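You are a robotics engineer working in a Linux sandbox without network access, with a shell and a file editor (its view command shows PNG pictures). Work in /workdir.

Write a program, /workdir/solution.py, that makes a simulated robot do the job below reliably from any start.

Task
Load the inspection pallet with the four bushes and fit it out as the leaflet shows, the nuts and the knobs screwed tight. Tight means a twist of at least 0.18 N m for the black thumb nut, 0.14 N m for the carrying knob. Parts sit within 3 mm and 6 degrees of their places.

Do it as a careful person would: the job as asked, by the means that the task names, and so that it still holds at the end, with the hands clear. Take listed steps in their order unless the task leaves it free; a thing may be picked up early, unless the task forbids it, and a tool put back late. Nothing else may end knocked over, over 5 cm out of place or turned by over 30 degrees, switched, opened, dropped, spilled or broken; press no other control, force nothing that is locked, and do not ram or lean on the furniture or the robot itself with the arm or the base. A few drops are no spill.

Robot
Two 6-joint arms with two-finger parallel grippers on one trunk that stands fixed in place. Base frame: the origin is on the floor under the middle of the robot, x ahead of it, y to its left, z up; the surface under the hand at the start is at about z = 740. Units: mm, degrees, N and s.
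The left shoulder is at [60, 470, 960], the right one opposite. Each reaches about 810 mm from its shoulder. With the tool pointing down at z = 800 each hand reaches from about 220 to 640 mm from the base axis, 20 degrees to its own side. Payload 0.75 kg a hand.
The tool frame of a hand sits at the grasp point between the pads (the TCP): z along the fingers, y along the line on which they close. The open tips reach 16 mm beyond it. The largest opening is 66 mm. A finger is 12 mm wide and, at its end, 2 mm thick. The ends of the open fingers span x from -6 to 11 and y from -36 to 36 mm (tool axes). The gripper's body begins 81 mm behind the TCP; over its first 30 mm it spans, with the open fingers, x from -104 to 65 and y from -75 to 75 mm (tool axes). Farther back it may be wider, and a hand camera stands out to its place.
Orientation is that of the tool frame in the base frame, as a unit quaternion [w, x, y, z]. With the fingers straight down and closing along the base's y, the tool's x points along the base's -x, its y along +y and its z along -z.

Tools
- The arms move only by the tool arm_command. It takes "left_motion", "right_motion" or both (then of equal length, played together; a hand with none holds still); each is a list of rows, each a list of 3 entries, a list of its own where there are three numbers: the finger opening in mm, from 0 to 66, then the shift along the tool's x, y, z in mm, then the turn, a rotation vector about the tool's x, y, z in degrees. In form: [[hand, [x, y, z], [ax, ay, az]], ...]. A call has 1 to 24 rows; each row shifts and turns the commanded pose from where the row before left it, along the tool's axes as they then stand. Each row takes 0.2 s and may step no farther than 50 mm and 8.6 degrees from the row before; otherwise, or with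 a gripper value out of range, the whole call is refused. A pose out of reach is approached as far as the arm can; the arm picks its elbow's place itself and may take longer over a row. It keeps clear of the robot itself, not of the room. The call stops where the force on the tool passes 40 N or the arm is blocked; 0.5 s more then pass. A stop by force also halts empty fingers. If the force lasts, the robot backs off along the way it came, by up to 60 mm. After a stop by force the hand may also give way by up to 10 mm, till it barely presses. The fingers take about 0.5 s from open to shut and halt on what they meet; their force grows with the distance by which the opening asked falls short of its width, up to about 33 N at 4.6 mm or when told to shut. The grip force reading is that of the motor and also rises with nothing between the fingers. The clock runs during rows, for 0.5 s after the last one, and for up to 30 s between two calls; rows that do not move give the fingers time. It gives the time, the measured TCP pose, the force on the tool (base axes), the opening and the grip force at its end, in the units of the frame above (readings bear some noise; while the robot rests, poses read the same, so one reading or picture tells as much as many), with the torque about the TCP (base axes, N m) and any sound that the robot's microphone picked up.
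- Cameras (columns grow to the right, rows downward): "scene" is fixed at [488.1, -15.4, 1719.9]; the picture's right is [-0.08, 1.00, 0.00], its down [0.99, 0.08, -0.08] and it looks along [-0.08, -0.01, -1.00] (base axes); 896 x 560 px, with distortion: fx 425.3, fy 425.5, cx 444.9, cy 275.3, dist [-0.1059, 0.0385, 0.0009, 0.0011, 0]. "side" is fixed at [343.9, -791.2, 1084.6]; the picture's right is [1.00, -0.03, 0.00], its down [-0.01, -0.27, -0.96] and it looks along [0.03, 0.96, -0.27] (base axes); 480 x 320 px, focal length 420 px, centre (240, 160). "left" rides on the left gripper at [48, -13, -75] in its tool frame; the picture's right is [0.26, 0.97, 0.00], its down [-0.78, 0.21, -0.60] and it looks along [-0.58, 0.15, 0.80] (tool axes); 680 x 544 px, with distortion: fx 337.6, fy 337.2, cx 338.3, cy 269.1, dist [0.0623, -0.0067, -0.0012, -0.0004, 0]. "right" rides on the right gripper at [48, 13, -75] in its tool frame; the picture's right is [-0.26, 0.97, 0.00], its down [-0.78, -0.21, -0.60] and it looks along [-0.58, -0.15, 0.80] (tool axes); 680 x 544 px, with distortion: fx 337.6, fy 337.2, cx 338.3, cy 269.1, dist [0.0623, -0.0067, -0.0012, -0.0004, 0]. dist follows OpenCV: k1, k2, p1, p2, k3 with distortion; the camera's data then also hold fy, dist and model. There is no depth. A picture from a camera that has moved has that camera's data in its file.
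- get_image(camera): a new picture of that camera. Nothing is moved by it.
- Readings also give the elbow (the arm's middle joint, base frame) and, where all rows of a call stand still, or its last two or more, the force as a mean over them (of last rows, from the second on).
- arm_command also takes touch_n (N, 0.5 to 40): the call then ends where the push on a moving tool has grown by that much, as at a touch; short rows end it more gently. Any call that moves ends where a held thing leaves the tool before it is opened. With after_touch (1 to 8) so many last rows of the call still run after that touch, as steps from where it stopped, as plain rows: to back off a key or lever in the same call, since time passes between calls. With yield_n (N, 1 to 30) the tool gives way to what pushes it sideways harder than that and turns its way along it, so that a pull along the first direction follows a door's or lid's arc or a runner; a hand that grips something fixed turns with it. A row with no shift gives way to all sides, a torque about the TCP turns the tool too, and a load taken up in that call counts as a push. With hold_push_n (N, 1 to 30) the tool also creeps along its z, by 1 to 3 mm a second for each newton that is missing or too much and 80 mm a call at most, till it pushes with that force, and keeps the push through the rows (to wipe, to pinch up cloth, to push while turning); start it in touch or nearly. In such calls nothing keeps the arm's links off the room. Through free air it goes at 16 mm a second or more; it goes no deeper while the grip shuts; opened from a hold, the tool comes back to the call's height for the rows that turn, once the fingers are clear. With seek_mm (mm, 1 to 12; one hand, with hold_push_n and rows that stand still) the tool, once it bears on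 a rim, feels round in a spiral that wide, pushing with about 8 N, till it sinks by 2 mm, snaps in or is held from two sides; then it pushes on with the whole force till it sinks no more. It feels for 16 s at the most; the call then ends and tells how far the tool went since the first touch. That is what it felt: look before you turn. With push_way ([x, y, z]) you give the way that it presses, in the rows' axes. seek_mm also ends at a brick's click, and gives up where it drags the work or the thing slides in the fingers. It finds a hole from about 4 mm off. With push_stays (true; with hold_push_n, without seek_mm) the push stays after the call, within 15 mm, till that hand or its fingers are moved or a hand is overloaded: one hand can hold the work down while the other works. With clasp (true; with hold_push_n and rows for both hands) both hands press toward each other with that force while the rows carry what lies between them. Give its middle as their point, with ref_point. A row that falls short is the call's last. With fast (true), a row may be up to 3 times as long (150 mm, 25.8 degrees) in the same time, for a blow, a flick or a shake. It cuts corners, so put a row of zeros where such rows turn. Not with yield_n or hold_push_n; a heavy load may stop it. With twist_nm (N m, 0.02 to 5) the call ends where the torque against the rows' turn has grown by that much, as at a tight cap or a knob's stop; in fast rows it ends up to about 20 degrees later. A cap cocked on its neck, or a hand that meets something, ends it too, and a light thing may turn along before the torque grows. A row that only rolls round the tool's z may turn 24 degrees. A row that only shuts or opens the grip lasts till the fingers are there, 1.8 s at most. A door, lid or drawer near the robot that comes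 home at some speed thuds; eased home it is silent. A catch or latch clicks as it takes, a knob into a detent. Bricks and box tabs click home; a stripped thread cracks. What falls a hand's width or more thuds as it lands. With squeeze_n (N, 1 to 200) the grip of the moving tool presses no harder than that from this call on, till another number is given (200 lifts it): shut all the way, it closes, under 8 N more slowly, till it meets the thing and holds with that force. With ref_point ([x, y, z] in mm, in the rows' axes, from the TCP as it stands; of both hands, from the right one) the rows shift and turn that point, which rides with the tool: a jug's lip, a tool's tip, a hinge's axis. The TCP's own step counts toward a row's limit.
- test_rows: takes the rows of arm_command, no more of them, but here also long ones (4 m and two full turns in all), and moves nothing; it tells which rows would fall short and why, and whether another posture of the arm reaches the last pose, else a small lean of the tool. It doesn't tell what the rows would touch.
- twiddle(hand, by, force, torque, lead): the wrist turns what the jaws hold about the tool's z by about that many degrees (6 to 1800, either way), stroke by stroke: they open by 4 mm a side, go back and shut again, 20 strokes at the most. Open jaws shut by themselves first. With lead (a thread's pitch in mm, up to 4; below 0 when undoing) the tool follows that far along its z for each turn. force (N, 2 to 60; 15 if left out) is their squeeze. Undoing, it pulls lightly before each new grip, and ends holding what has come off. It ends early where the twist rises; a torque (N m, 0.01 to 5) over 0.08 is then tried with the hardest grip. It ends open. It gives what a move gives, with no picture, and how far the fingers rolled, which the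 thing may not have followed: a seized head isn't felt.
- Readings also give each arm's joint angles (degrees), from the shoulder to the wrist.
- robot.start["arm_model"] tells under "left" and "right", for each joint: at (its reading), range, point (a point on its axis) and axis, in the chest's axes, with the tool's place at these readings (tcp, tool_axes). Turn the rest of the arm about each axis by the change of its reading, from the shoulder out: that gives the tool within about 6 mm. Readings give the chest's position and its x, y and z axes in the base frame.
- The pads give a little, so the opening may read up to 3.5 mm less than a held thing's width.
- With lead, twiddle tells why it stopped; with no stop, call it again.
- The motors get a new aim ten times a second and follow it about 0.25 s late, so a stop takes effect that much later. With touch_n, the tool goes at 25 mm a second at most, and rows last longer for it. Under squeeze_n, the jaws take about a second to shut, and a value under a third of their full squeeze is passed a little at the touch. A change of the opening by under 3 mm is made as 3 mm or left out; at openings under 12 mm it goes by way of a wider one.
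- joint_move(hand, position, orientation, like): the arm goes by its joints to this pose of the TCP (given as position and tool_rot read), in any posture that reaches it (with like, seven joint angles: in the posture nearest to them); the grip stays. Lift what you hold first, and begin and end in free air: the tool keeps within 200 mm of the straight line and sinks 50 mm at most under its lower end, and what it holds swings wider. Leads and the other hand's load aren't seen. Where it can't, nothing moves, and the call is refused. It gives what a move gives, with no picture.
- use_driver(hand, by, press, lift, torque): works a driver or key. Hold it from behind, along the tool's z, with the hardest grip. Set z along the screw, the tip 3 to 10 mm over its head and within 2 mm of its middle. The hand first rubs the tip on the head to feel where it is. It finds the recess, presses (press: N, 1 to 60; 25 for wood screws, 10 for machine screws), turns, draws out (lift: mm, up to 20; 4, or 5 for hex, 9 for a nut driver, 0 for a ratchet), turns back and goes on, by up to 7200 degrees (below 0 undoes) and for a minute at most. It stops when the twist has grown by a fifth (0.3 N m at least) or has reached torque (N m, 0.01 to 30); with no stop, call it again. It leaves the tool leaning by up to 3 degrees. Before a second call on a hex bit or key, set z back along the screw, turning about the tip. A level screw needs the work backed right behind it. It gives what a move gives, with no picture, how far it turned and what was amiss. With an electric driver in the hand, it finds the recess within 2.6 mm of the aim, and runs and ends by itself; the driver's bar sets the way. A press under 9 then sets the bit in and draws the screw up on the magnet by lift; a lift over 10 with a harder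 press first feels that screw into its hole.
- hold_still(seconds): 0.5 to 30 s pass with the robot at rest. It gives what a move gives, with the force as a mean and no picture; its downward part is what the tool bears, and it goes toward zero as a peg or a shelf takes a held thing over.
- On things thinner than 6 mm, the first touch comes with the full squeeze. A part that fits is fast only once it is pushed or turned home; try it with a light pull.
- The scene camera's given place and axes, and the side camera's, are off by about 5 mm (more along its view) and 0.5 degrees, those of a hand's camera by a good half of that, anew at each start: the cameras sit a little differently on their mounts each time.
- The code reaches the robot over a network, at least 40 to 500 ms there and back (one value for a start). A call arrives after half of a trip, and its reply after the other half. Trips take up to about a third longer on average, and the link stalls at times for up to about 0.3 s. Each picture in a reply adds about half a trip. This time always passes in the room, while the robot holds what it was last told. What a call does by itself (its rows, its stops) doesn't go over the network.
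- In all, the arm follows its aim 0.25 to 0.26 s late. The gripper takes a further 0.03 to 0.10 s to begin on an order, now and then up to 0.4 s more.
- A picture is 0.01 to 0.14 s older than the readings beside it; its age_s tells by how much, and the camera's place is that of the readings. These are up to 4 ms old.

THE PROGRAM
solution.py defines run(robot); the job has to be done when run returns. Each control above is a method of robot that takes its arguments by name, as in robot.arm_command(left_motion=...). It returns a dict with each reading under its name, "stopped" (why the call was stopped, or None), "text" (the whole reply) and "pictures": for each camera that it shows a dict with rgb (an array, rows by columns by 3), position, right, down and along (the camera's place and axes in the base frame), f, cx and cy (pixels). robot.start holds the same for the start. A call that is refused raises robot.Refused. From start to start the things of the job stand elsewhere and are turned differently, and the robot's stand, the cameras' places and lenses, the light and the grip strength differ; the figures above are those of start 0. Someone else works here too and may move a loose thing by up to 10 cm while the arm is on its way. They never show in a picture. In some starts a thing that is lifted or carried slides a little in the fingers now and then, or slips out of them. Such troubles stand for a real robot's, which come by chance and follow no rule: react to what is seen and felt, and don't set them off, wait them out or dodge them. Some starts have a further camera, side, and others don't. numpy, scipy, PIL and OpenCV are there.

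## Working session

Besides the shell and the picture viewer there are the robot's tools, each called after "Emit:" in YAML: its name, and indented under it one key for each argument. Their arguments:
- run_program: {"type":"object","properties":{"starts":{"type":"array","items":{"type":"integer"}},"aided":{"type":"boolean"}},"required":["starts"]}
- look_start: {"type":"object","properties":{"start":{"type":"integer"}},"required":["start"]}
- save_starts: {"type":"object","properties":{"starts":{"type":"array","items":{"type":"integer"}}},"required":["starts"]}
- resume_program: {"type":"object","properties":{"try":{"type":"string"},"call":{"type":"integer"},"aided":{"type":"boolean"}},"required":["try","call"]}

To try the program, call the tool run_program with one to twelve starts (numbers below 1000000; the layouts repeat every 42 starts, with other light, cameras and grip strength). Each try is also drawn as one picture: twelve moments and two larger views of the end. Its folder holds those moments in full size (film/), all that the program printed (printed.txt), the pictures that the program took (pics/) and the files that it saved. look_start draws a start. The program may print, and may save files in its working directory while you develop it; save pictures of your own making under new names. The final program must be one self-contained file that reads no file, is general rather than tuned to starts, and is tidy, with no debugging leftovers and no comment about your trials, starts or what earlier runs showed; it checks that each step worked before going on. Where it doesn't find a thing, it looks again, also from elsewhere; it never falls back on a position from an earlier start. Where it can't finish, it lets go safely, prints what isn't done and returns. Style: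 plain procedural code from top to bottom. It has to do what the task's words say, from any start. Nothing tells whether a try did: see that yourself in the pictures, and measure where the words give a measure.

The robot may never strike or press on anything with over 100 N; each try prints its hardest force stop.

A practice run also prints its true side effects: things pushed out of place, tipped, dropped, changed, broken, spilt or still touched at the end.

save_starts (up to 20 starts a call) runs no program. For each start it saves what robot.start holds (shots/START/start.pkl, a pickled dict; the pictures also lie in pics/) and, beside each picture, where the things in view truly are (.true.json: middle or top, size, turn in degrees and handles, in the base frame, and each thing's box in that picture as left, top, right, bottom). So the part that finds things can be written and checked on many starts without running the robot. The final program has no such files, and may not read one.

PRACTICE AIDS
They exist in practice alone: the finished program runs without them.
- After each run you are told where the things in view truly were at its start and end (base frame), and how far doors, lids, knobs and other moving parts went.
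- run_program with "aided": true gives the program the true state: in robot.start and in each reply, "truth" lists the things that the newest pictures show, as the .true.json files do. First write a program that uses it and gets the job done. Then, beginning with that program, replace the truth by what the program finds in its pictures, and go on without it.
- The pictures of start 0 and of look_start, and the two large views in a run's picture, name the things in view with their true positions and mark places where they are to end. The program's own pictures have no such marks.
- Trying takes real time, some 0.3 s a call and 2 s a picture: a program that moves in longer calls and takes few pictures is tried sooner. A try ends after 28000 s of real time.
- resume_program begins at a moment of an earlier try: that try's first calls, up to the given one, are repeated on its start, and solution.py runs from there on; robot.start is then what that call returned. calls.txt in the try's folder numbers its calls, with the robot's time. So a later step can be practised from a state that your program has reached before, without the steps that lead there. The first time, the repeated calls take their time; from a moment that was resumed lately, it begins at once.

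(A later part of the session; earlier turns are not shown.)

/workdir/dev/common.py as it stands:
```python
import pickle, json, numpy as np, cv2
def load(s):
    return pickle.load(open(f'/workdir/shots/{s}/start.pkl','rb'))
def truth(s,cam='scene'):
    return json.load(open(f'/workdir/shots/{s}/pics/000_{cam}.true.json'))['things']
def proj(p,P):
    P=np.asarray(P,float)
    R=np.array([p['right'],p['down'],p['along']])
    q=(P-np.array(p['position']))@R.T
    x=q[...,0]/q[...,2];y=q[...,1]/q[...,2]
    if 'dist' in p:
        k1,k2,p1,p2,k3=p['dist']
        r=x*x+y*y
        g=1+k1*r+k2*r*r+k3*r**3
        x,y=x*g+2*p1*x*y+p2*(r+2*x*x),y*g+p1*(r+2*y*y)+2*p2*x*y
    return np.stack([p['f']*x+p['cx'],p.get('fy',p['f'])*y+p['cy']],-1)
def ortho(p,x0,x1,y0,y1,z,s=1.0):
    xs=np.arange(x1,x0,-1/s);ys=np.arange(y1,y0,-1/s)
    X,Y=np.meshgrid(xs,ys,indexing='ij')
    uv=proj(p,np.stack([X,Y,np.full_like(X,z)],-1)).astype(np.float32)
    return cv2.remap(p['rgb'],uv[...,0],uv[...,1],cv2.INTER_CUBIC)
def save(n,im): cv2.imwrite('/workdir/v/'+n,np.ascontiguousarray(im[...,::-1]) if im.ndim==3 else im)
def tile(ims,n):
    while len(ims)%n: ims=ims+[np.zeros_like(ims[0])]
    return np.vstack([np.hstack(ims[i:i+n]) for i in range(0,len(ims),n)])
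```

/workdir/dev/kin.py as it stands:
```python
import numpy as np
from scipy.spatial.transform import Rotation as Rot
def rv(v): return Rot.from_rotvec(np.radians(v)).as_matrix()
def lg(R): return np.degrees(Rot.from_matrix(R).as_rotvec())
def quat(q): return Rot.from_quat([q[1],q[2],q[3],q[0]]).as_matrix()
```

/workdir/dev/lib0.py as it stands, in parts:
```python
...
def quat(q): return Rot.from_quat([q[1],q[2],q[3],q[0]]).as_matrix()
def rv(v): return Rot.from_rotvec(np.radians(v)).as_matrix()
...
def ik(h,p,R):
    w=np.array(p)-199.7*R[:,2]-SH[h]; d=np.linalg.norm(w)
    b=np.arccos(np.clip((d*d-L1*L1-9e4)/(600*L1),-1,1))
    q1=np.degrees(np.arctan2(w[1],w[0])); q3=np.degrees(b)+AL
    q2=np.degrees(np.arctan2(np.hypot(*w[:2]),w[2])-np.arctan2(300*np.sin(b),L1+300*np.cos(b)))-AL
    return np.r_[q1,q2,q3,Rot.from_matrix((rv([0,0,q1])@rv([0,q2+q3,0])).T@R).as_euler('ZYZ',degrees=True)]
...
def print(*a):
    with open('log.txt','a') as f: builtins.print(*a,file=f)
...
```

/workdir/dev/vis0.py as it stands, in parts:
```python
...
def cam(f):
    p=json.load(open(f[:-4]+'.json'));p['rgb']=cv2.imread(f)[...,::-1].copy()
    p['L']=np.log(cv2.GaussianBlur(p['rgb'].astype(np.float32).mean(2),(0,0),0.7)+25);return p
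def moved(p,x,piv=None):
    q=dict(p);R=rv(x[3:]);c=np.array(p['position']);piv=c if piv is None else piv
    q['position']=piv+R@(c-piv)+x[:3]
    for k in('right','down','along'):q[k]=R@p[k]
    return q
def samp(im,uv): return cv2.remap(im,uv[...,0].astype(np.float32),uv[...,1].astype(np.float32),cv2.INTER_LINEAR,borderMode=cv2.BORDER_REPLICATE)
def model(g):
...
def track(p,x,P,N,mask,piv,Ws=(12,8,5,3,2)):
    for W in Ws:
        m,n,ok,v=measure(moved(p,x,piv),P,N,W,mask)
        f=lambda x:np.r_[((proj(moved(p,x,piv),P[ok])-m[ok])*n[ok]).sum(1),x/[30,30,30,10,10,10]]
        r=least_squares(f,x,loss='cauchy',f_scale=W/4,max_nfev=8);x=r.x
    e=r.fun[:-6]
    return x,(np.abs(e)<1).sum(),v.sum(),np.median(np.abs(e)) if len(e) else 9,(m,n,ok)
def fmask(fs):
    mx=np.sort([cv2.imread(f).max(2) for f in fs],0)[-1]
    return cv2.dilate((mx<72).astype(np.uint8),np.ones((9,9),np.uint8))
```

View /workdir/v/m.png

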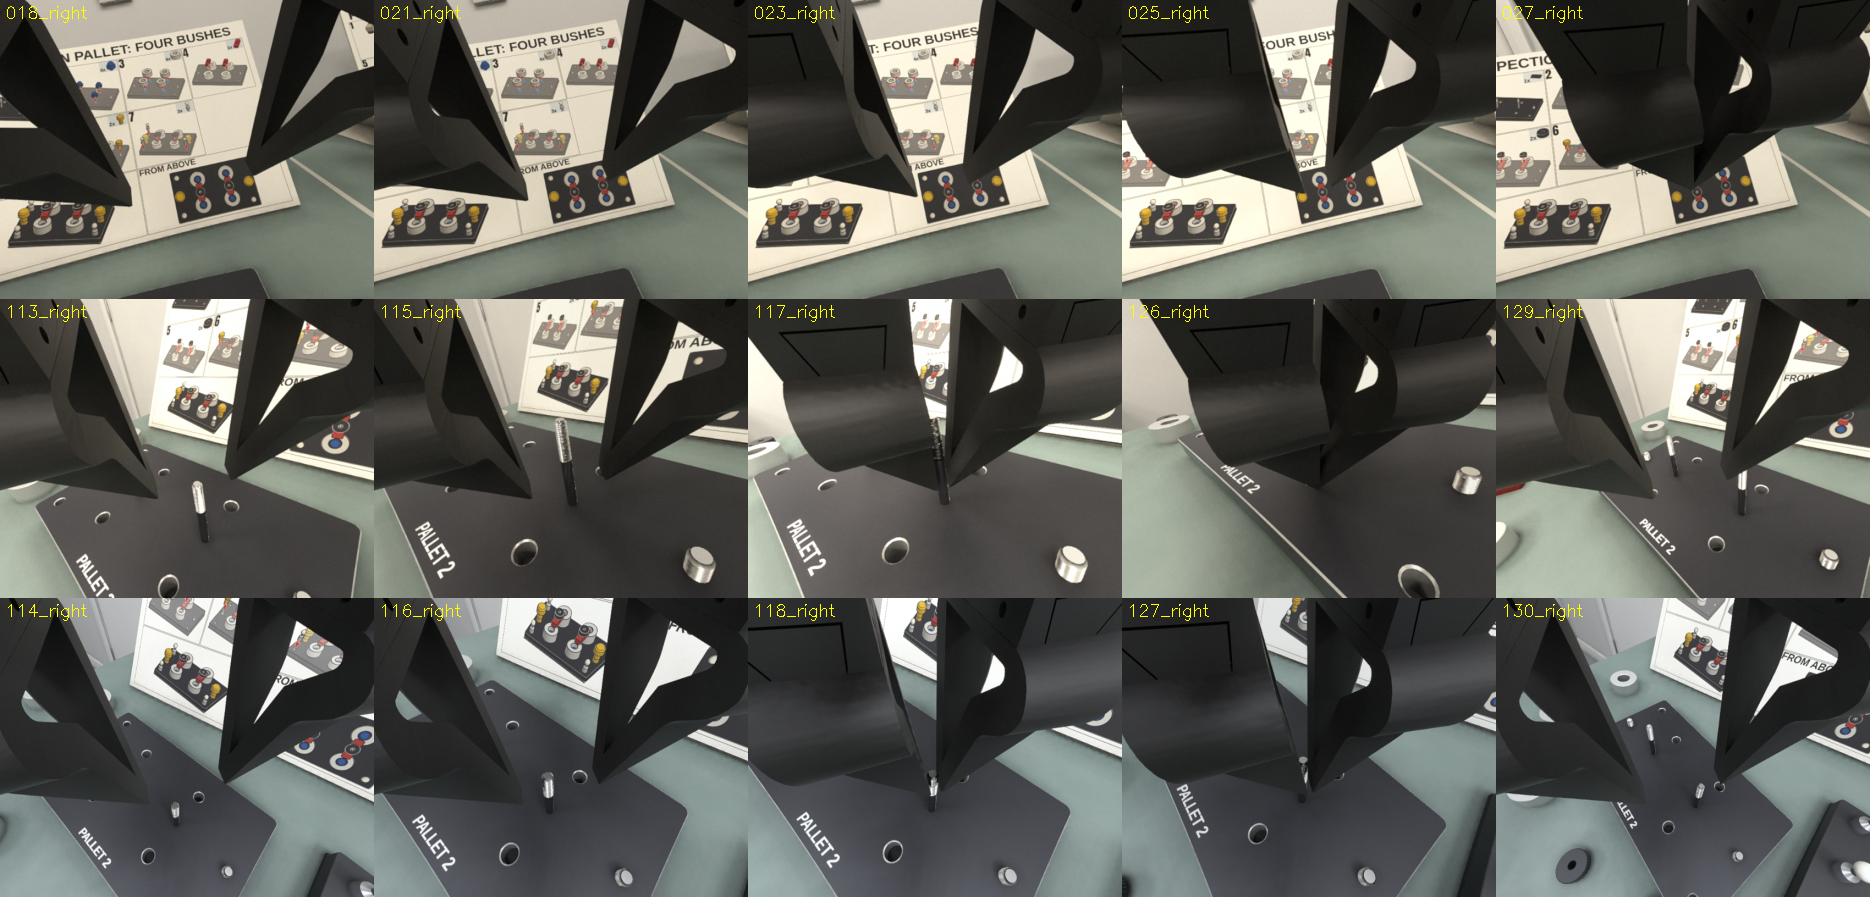

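```bash
cd /workdir/dev; cat > a.py <<'E'
from vis0 import *
from lib0 import ik,fk
np.set_printoptions(suppress=True,linewidth=200)
g=[100,52,42,36,6.5,5.45,69.1];rng=np.random.default_rng(0)
for s,c,yaw in [(27,[534,32,758],-85),(11,[453,-113,758],-89),(6,[538,-84,758],-92)]:
    L=pickle.load(open(f'../runs/006_start{s}/log.pkl','rb'));h='right'
    M=[l for l in L if l[0]!='pic'][14:50]
    dq=np.array([ik(h,l[2]['right_position'],quat(l[2]['right_tool_rot']))-ik(h,*l[1]) for l in M])
    print(s,ik(h,*M[2][1]).round(0))
    for j in range(6): print(' J',j+1,dq[6*j:6*j+6,j].round(2),dq[:,j].min().round(2),dq[:,j].max().round(2))
    fs=sorted(glob.glob(f'../runs/006_start{s}/pics/*right.png'));mask=fmask(fs[:2]+fs[6:20])
    Rp=rv([0,0,yaw]);P,N=model(g);P=P@Rp.T+c;N=N@Rp.T;x0=np.zeros(6);X=[]
    for k,f in enumerate(fs[6:20]):
        p=cam(f);piv=np.array(p['position'])+90*np.array(p['along'])
        x0,n,v,e,o=max((track(p,x0+(j>0)*rng.normal(size=6)*[4,4,4,2,2,2],P,N,mask,piv) for j in range(30 if k<1 else 3)),key=lambda t:t[1]*(abs(t[0]).max()<25))
        X.append(x0)
    X=np.array(X);print(' mean',X.mean(0).round(1),n,v)
    for j in range(6): print('  hidden J',j+1,(X[1+2*j]-X[2+2*j]).round(2))
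    print('  rest',(X[-1]-X[-2]).round(2))
E
python3 a.py
```

```text
27 [44. 52. 45.  0. 69. -0.]
 J 1 [-0.04  0.23 -0.05  0.14 -0.03 -0.09] -0.09 0.23
 J 2 [-0.22  0.63  1.33  2.    1.87  0.28] -0.22 2.0
 J 3 [0.22 0.81 1.52 1.72 1.1  0.98] 0.22 1.72
 J 4 [-1.26 -0.88 -0.64 -0.69 -0.69 -1.26] -1.26 -0.64
 J 5 [-0.76  0.34  0.2  -0.15 -0.12 -0.42] -0.89 0.34
 J 6 [-0.13 -0.1   0.33  0.04  0.07 -0.26] -0.28 0.33
 mean [-1.8  1.5 -2.   1.3  0.5 -3.8] 219 236
  hidden J 1 [-0.24  0.05  0.13 -0.01  0.08  0.03]
  hidden J 2 [ 0.1  -0.2  -0.5  -0.06 -0.04 -0.02]
  hidden J 3 [ 0.15  0.2  -0.25 -0.06 -0.14 -0.06]
  hidden J 4 [ 0.1   0.06  0.33 -0.14  0.13 -0.02]
  hidden J 5 [ 0.07  0.21 -0.22 -0.17 -0.23 -0.04]
  hidden J 6 [ 0.11  0.1   0.36 -0.04 -0.02  0.01]
  rest [-0.03 -0.14  0.05 -0.01 -0.03  0.01]
11 [38. 28. 88.  0. 64. -0.]
 J 1 [-0.18  0.12 -0.04 -0.1  -0.1  -0.21] -0.21 0.12
 J 2 [-0.13  0.64  1.3   1.55  1.12 -0.46] -0.46 1.55
 J 3 [-0.46  0.27  0.44  0.08  0.16 -0.57] -0.57 0.44
 J 4 [-0.84 -0.36 -0.04 -0.13 -0.05 -0.57] -0.84 -0.04
 J 5 [-0.38  0.77  0.68  0.42  0.5  -0.55] -0.55 0.77
 J 6 [-0.35  0.23  0.31  0.3   0.34 -0.1 ] -0.35 0.39
 mean [ 4.3 -1.3 -3.9 -2.3 -0.2 -1.3] 212 220
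  hidden J 1 [ 0.43  0.07  0.31  0.07 -0.08  0.01]
  hidden J 2 [ 0.11 -0.07  0.01 -0.01 -0.05  0.06]
  hidden J 3 [ 0.06 -0.14 -0.24 -0.01 -0.03  0.08]
  hidden J 4 [-0.42 -0.29 -1.09 -0.07  0.05  0.08]
  hidden J 5 [ 0.37 -0.12  0.33 -0.12 -0.09 -0.01]
  hidden J 6 [-0.12  0.11 -0.02 -0.01  0.04 -0.01]
  rest [ 0.    0.13 -0.01 -0.05 -0.03 -0.03]
6 [35. 45. 57. -0. 78. -0.]
 J 1 [0.15 0.21 0.12 0.1  0.21 0.07] -0.07 0.21
 J 2 [0.05 0.86 1.6  1.57 1.68 0.18] -0.06 1.68
 J 3 [-0.09 -0.25  0.07  0.14 -0.14 -0.81] -0.91 0.14
 J 4 [0.12 0.69 0.56 0.5  0.69 0.15] 0.12 0.69
 J 5 [-0.06  0.79  0.41  0.67  0.62 -0.21] -0.21 0.79
 J 6 [-0.43 -0.01  0.04  0.27  0.47 -0.54] -0.54 0.47
 mean [ 3.6  4.7 -4.2  1.3 -0.3  0.4] 204 214
  hidden J 1 [-0.13  0.34  0.12  0.07  0.11  0.  ]
  hidden J 2 [ 0.15 -0.1  -0.67  0.05 -0.03  0.02]
  hidden J 3 [ 0.55 -0.03 -0.25  0.05 -0.01 -0.05]
  hidden J 4 [ 0.14  0.12  0.11  0.   -0.07 -0.04]
  hidden J 5 [-0.09 -0.22 -0.8   0.04  0.06  0.01]
  hidden J 6 [ 0.35 -0.05 -0.02  0.01 -0.03  0.03]
  rest [0.26 0.01 0.14 0.02 0.09 0.02]
```

```bash
cd /workdir/dev; cat > a.py <<'E'
from vis0 import *
ims=[]
fs=sorted(glob.glob('../runs/006_start6/pics/*right.png'))[1:6]
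for f in [fs[0],fs[1],fs[2],fs[3]]:
    im=cv2.imread(f)[...,::-1]
    im=(255*(im/255.)**0.5).astype(np.uint8)
    im=cv2.resize(im,None,fx=1.4,fy=1.4,interpolation=cv2.INTER_CUBIC)
    m=(cv2.GaussianBlur(cv2.imread(f).max(2),(0,0),1)<75).astype(np.uint8)
    for c in cv2.findContours(m,cv2.RETR_LIST,cv2.CHAIN_APPROX_NONE)[0]:
        if cv2.contourArea(c)>5000:
            for p in cv2.approxPolyDP(c,2.5,True)[:,0]:
                q=tuple((p*1.4).astype(int).tolist());cv2.circle(im,q,2,(255,0,0),-1);cv2.putText(im,'%d,%d'%tuple(p),(min(q[0],890),max(12,min(q[1],755))),0,0.4,(255,255,0),1)
    ims.append(im)
save('m.png',tile(ims,2))
E
python3 a.py
```

```text
(no output)
```

View /workdir/v/m.png

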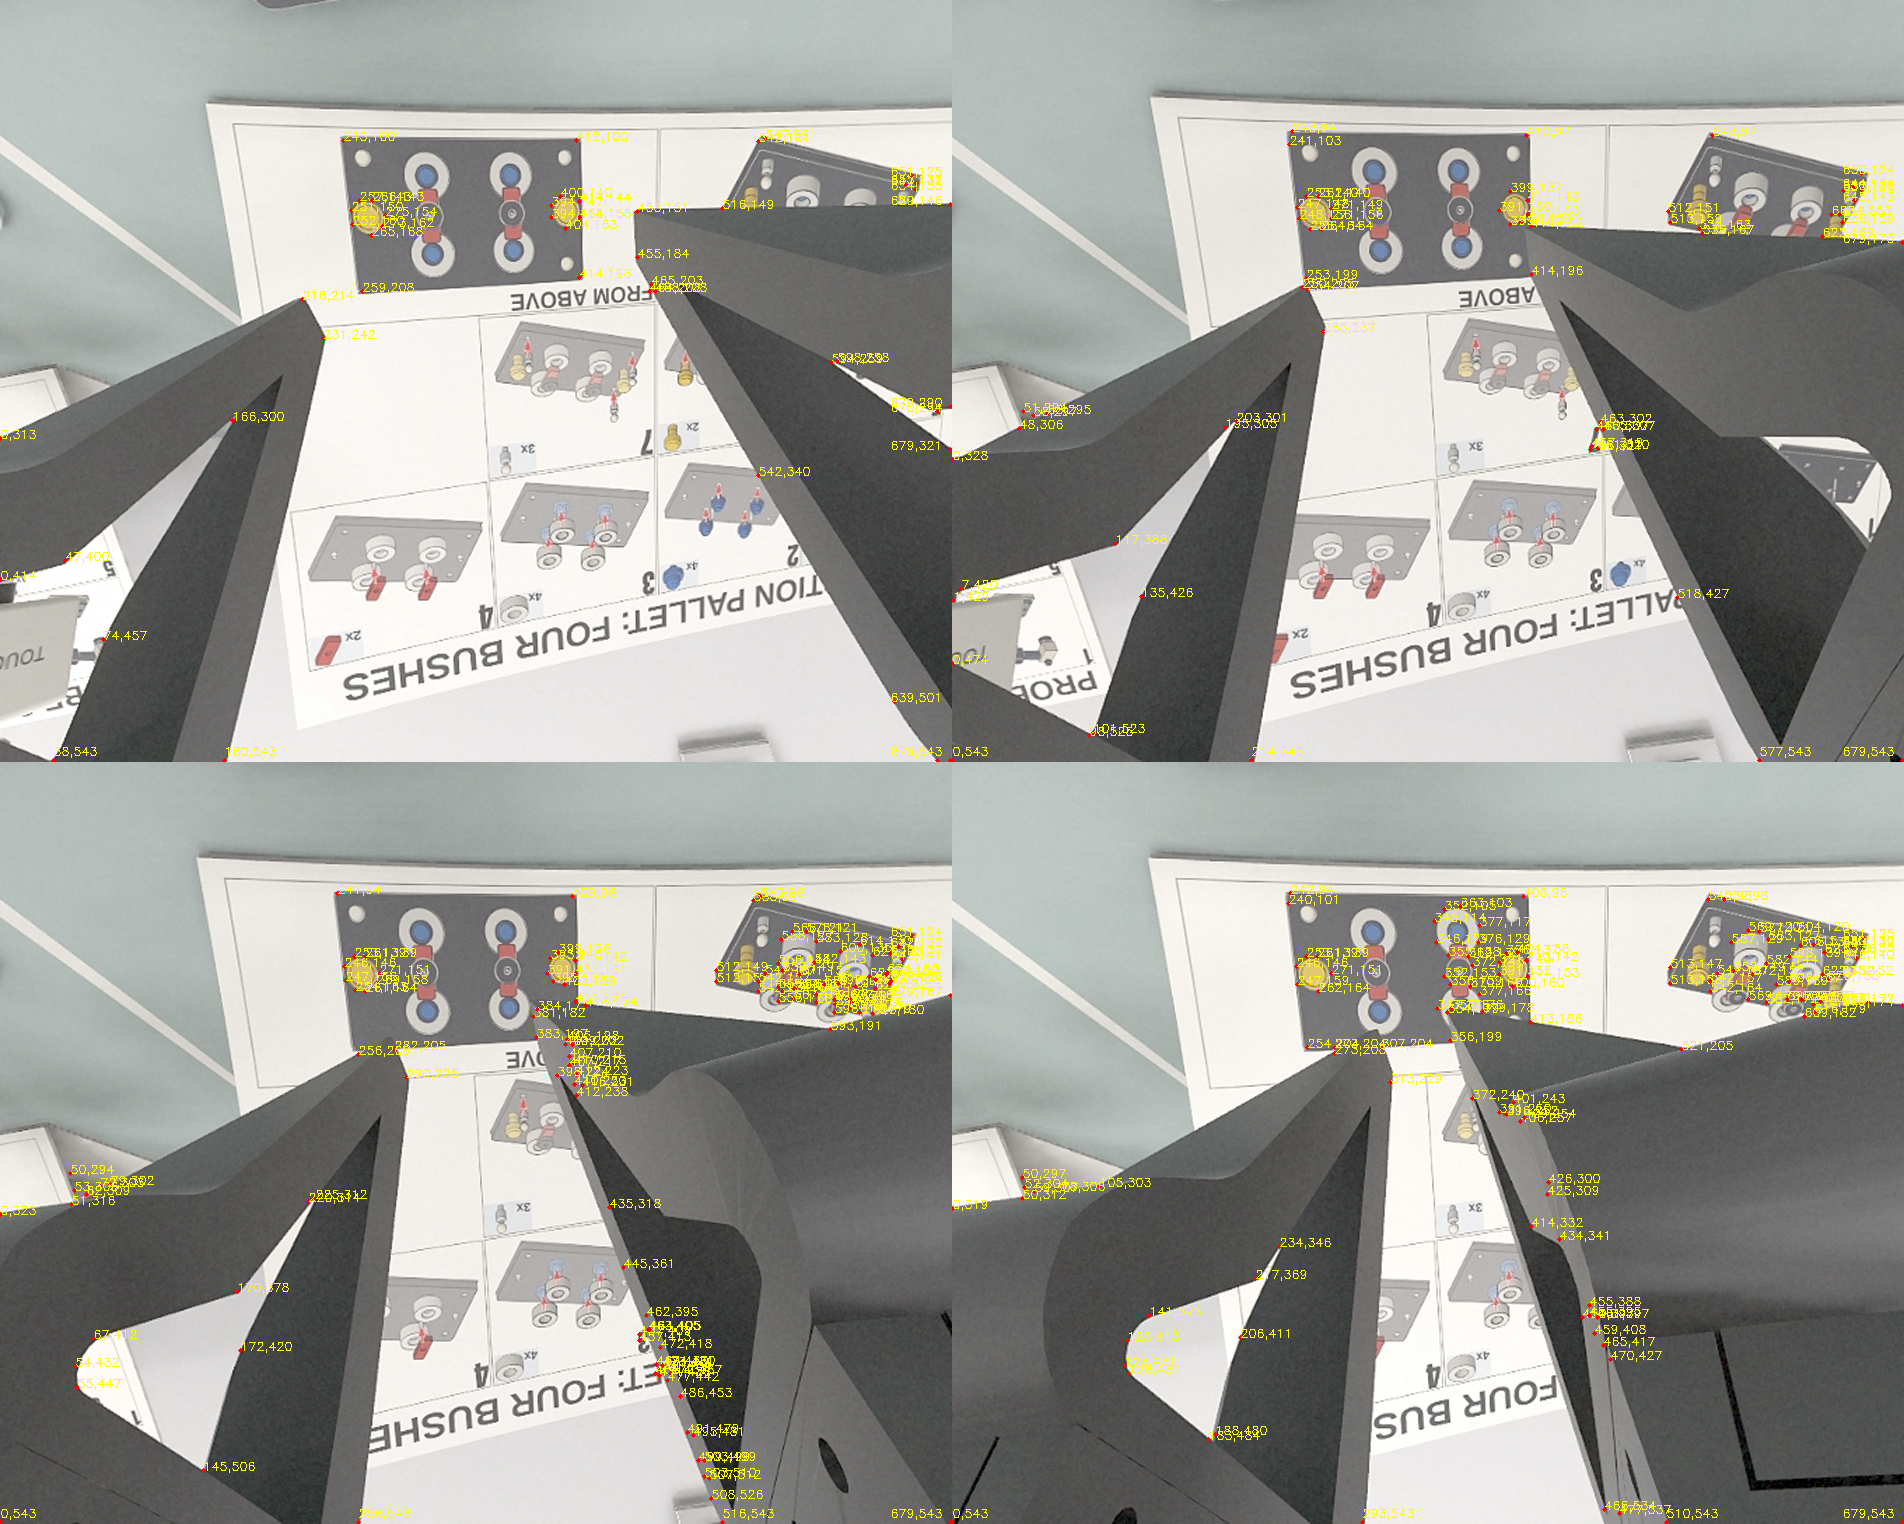

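```bash
cd /workdir/dev; cat > fing.py <<'E'
from vis0 import *
np.set_printoptions(suppress=True,linewidth=200)
def toolcam(s,h,f):
    d=load(s);p=cam(f);q=d['pictures'][h];R=np.array(d['arm_model'][h]['tool_axes']).T;t=np.array(d[h+'_position'])
    p['position']=R.T@(q['position']-t)
    for k in('right','down','along'):p[k]=R.T@q[k]
    p['L']=cv2.GaussianBlur(p['rgb'].astype(np.float32).mean(2),(0,0),0.7)
    return p
if __name__=='__main__':
  for s in (0,6,11):
    for h in('left','right'):
        p=toolcam(s,h,f'../shots/{s}/pics/000_{h}.png');print(s,h,p['position'].round(2),p['right'].round(4),p['along'].round(4),p['f'],p['cx'],p['cy'],p['dist'])
  p=toolcam(6,'right','../shots/6/pics/000_right.png')
  for nm,O in dict(A=[(-33,216,214),(-22,252,206),(33,455,151),(22,412,161)],B=[(-33,231,242),(-22,265,237),(-7,313,229),(33,455,184),(22,413,192)],Jn=[(14,593,191),(7,521,205),(22,679,172)],Jf=[(-22,100,320),(-14,135,308),(-7,170,298)]).items():
    r=least_squares(lambda P:np.concatenate([proj(p,P+[0,y,0])-[u,v] for y,u,v in O]),[0,0,0]);print(nm,r.x.round(1),r.fun.std())
  def lines(g,op):
    xa,za,xb,zb,xb2,y0,t,xj,yj=g;P=[];T=[]
    for s in(1,-1):
        y=s*(op/2+y0);A=np.array([xa,y,za]);B=np.array([xb,y,zb]);B2=np.array([xb2,y,-40]);Ao=A+[0,s*t,0];J=np.array([xj,y+s*yj,-30])
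        for a,b,ts in((B2,B,np.linspace(0.1,0.95,16)),(B,A,np.linspace(.15,.85,8)),(Ao,J,np.linspace(.04,.7,16))):
            P.append(a+ts[:,None]*(b-a));T.append(np.tile(s*(b-a)/np.linalg.norm(b-a),(len(ts),1)))
    return np.vstack(P),np.vstack(T)
  data=[]
  for s in(6,11,27):
    for h in('right','left'):
        fs=sorted(glob.glob(f'../runs/006_start{s}/pics/*{h}.png'))
        L=pickle.load(open(f'../runs/006_start{s}/log.pkl','rb'));ops=[L[i-1][2][h+'_opening'] for i,l in enumerate(L) if l==('pic',h)]
        data.append([(toolcam(s,h,f),o) for f,o in zip(fs[:5],[66]+ops)]);print(ops[:5])
  g=np.array([6,16,-6,16,-14,0,2,26,12.]);X=np.zeros((6,6))
  def meas(q,g,op,W):
    P,T=lines(g,op);uv=proj(q,P);t=proj(q,P+.1*T)-uv;n=np.stack([t[:,1],-t[:,0]],1);n/=np.linalg.norm(n,axis=1)[:,None]
    s=np.arange(-W-1,W+1.01,0.5);pr=samp(q['L'],uv[:,None]+s[None,:,None]*n[:,None]);gr=pr[:,2:]-pr[:,:-2];s=s[1:-1]
    k=(gr/(pr[:,:-2]+10)**(0.7 if W>3 else 0))[:,1:-1].argmax(1)+1;i=np.arange(len(P))
    a,b,c=gr[i,k-1],gr[i,k],gr[i,k+1];off=s[k]+0.5*np.clip(0.5*(a-c)/np.minimum(a-2*b+c,-1e-6),-1,1)
    return uv+off[:,None]*n,n,(b>8)&(uv[:,0]>5)&(uv[:,0]<675)&(uv[:,1]<538)
  for W in(30,30,20,12,8,5,3,2):
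    M=[[meas(moved(p,X[i]),g,o,W) for p,o in D] for i,D in enumerate(data)]
    def res(z):
        o=[(z[9:].reshape(6,6)/[3,3,3,.3,.3,.3]).ravel()*.5]
        for i,D in enumerate(data):
            for (p,op),(m,n,ok) in zip(D,M[i]): o.append(((proj(moved(p,z[9+6*i:15+6*i]),lines(z[:9],op)[0])-m)*n).sum(1)[ok])
        return np.concatenate(o)
    r=least_squares(res,np.r_[g,X.ravel()],loss='soft_l1',f_scale=W/5,max_nfev=25);g=r.x[:9];X=r.x[9:].reshape(6,6)
    print(W,g.round(2),np.median(abs(r.fun)),(abs(r.fun)<1).mean())
  print(X.round(2))
E
python3 fing.py
```

```text
0 left [ 48.12 -12.85 -73.97] [ 0.2565  0.9665 -0.0008] [-0.5769  0.1538  0.8023] 337.6 338.3 269.1 [0.0623, -0.0067, -0.0012, -0.0004, 0]
0 right [ 47.69  12.48 -74.51] [-0.2555  0.9668 -0.0009] [-0.5768 -0.1516  0.8026] 337.6 338.3 269.1 [0.0623, -0.0067, -0.0012, -0.0004, 0]
6 left [ 47.86 -12.86 -74.04] [0.2568 0.9665 0.0009] [-0.5761  0.1522  0.8032] 337.6 338.3 269.1 [0.0623, -0.0067, -0.0012, -0.0004, 0]
6 right [ 47.53  12.91 -74.43] [-0.2552  0.9669  0.0015] [-0.5763 -0.1533  0.8028] 337.6 338.3 269.1 [0.0623, -0.0067, -0.0012, -0.0004, 0]
11 left [ 48.36 -12.66 -73.95] [ 0.2551  0.9669 -0.0007] [-0.5782  0.1532  0.8015] 337.6 338.3 269.1 [0.0623, -0.0067, -0.0012, -0.0004, 0]
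11 right [ 48.08  12.61 -74.47] [-0.2572  0.9664 -0.0014] [-0.5781 -0.1527  0.8016] 337.6 338.3 269.1 [0.0623, -0.0067, -0.0012, -0.0004, 0]
A [13.5  1.2 11.7] 1.375594772511265
B [ 3.7  0.7 11.9] 3.416780097013207
Jn [ 25.   21.7 -38.4] 1.133542182026206
Jf [ 13.4 -22.2 -25.9] 2.1827290099784413
[66.0, 44.1, 27.9, 14.1, 0.0]
[66.0, 44.1, 27.9, 14.1, 0.0]
[65.9, 44.1, 27.9, 14.1, 0.0]
[65.9, 44.1, 27.9, 14.1, 0.0]
[66.1, 44.0, 28.0, 14.0, 0.0]
[66.1, 44.0, 28.0, 14.0, 0.0]
30 [  4.8   51.45  -4.83  42.8  -19.17   2.43  -1.    31.08  29.74] 1.5440657685904973 0.3652542372881356
30 [  6.75  64.06  -5.5   62.25 -21.44   3.63 -14.51  26.26  35.56] 1.7482215266413814 0.3353500432152118
20 [  4.89  19.61  -7.28  18.25 -14.65   2.96  -1.58  18.18   2.37] 1.959454760428483 0.3015267175572519
12 [  7.24 -21.11  -4.16 -21.61  -6.84   1.63  -1.9    9.11   7.27] 0.8908830584734234 0.5346846846846847
8 [  8.55 -20.87  -2.33 -20.92  -4.64   0.44  -1.07  10.85  -1.14] 0.4703971356306694 0.759743237047226
5 [  9.5   21.08  -1.67  21.09 -10.     0.49  -2.02  21.92  -0.88] 0.4972101871816744 0.7187993680884676
3 [ 10.56  57.13  -1.56  57.02 -15.96   0.74  -2.21  30.14   0.46] 0.7800968258247892 0.5798153034300791
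2 [10.13 15.42 -1.77 15.28 -9.86  0.41 -1.92 22.15 -0.73] 0.6685483147259321 0.6366694701429773
[[-3.41 -1.25  0.49 -0.79 -0.46  0.94]
 [ 0.84  1.18 -5.94  0.71  0.11 -0.42]
 [-2.44 -2.86 -2.   -0.58  0.25  0.55]
 [ 2.21  3.78 -8.02  2.85  0.01 -0.37]
 [-0.14  2.65 -3.39 -0.58  0.02  1.52]
 [ 1.71  1.87 -3.05  0.23 -0.23 -1.19]]
```

```bash
cd /workdir/dev; python3 - <<'E'
s=open('fing.py').read()
s=s.replace("g=np.array([6,16,-6,16,-14,0,2,26,12.])","g=np.array([11.5,14,1.5,14,-18,0,2,21,19.])").replace("n=np.stack([t[:,1],-t[:,0]],1)","n=-np.stack([t[:,1],-t[:,0]],1)*SG").replace("if __name__","import sys;SG=int(sys.argv[1])\nif __name__").replace("for s in (0,6,11)","for s in ()").replace(";print(ops[:5])","").replace("(30,30,20,12,8,5,3,2)","(20,15,12,8,5,3,2)")
s+='''
  ims=[]
  for i in(0,3):
    for p,o in data[i][0:4:3]:
        im=(255*(p['rgb']/255.)**.6).astype(np.uint8)
        for u in proj(moved(p,X[i]),lines(g,o)[0]):cv2.circle(im,tuple(u.round().astype(int).tolist()),1,(255,0,0),-1)
        ims.append(im)
  save('m.png',tile(ims,2))
'''
open('fing.py','w').write(s)
E
python3 fing.py 1 | tail -8;python3 fing.py -1 | tail -13
```

```text
3 [ 16.47   7.74  -6.35  21.72 -16.73  -1.85  -7.05  19.73  33.4 ] 1.641989713438059 0.34810126582278483
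2 [ 15.64  11.19  -6.67  23.85 -17.07  -1.95  -6.06  20.58  34.43] 1.2591893861324692 0.4130841121495327
[[ -2.    -3.52  -3.93  -0.17   1.77  -0.33]
 [  2.14  11.1  -13.64   5.71  -0.16   2.5 ]
 [ -0.74   8.18   7.06   6.19  -1.17   3.15]
 [ -2.16  -1.21  -3.5   -0.12   1.15  -1.11]
 [  2.11  -5.47   8.7    2.01  -3.52  -5.05]
 [  0.69  -0.56   3.71  -0.56   0.23  -1.55]]
20 [  8.15  29.55  -1.92  29.04 -16.37   1.48  -1.24  20.95  21.58] 1.1870311676946752 0.45157068062827227
15 [  6.76  45.73  -5.06  44.68 -18.35   2.23  -2.86  23.56  25.24] 0.9691852318259933 0.5080121264616717
12 [  6.12  77.93  -6.12  77.56 -23.85   2.83  -3.11  30.36  35.49] 0.9949237463835958 0.5006651884700665
8 [  6.93 -12.31  -4.18 -12.3   -8.63   1.57  -1.12  10.54   6.17] 0.8490979220240464 0.5358511220580187
5 [  8.18 -10.57  -2.55 -10.48  -6.63   0.73  -0.44  12.61   7.29] 0.40865654164541293 0.7571493418066273
3 [  8.17  18.96  -2.47  19.17 -11.05   0.73  -0.1   19.25  18.98] 0.3547955601703183 0.7802247191011236
2 [  8.    22.36  -2.67  22.58 -12.01   0.72   0.07  19.62  19.81] 0.36712979508785737 0.7318840579710145
[[-4.17 -2.74  6.2  -1.23 -0.23 -0.15]
 [ 1.39  2.9   0.59  1.27 -0.33  0.48]
 [-1.92 -4.57  4.42 -1.21 -0.18 -0.28]
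 [ 1.14  3.83 -1.15  2.25  0.74  0.6 ]
 [ 0.32 -0.93  2.44 -1.6   0.13 -0.75]
 [ 1.14  4.2   2.66  0.96  0.3   0.11]]
```

```bash
cd /workdir/dev; python3 - <<'E'
s=open('fing.py').read()
s=s.replace("xa,za,xb,zb,xb2,y0,t,xj,yj=g;","xa,toe,xb,zb,xb2,y0,t,xj,yj=g;za=15.5;").replace("B2=np.array([xb2,y,-40])","B2=np.array([xb2,y+s*toe,-40])").replace("[11.5,14,1.5,14,-18,0,2,21,19.]","[10,0,0,15.5,-14,0,2,21,19.]").replace("(20,15,12,8,5,3,2)","(20,15,12,8,5,3,2,2)").replace("'soft_l1'","'cauchy'")
open('fing.py','w').write(s)
E
python3 fing.py -1 | tail -13
```

```text
15 [  8.68   5.79  -1.29  15.51 -21.68   0.07   1.74  17.89  21.46] 0.2879783308944668 0.8546236559139785
12 [  8.74   5.78  -1.15  15.53 -21.57   0.02   1.87  17.96  21.57] 0.2538039104035216 0.8805711813067936
8 [  8.73   5.7   -1.14  15.48 -21.36  -0.02   1.91  17.97  21.69] 0.20848400622302762 0.9009556907037359
5 [  8.65   5.63  -1.24  15.49 -21.29  -0.04   1.87  17.84  21.8 ] 0.16243555545681482 0.9300087489063867
3 [  8.37   5.6   -1.51  15.5  -21.51  -0.07   1.96  17.55  21.94] 0.160284440538664 0.9556433904259991
2 [  8.03   5.58  -1.84  15.5  -21.77  -0.07   1.96  17.25  21.89] 0.1606992675427006 0.9652899824253075
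2 [  8.03   5.58  -1.84  15.48 -21.78  -0.07   1.95  17.24  21.9 ] 0.15410507551177305 0.9635325131810193
[[-4.96 -0.45  1.88  0.03 -0.09  0.31]
 [ 0.83 -0.22 -3.34 -0.3  -0.38 -0.18]
 [-2.58 -2.28  0.21 -0.01 -0.13  0.22]
 [ 1.15 -0.41 -3.8   0.02  0.12 -0.22]
 [-0.31  2.37 -1.47  0.14  0.1  -0.06]
 [ 0.87  2.09 -1.31 -0.18  0.1  -0.29]]
```

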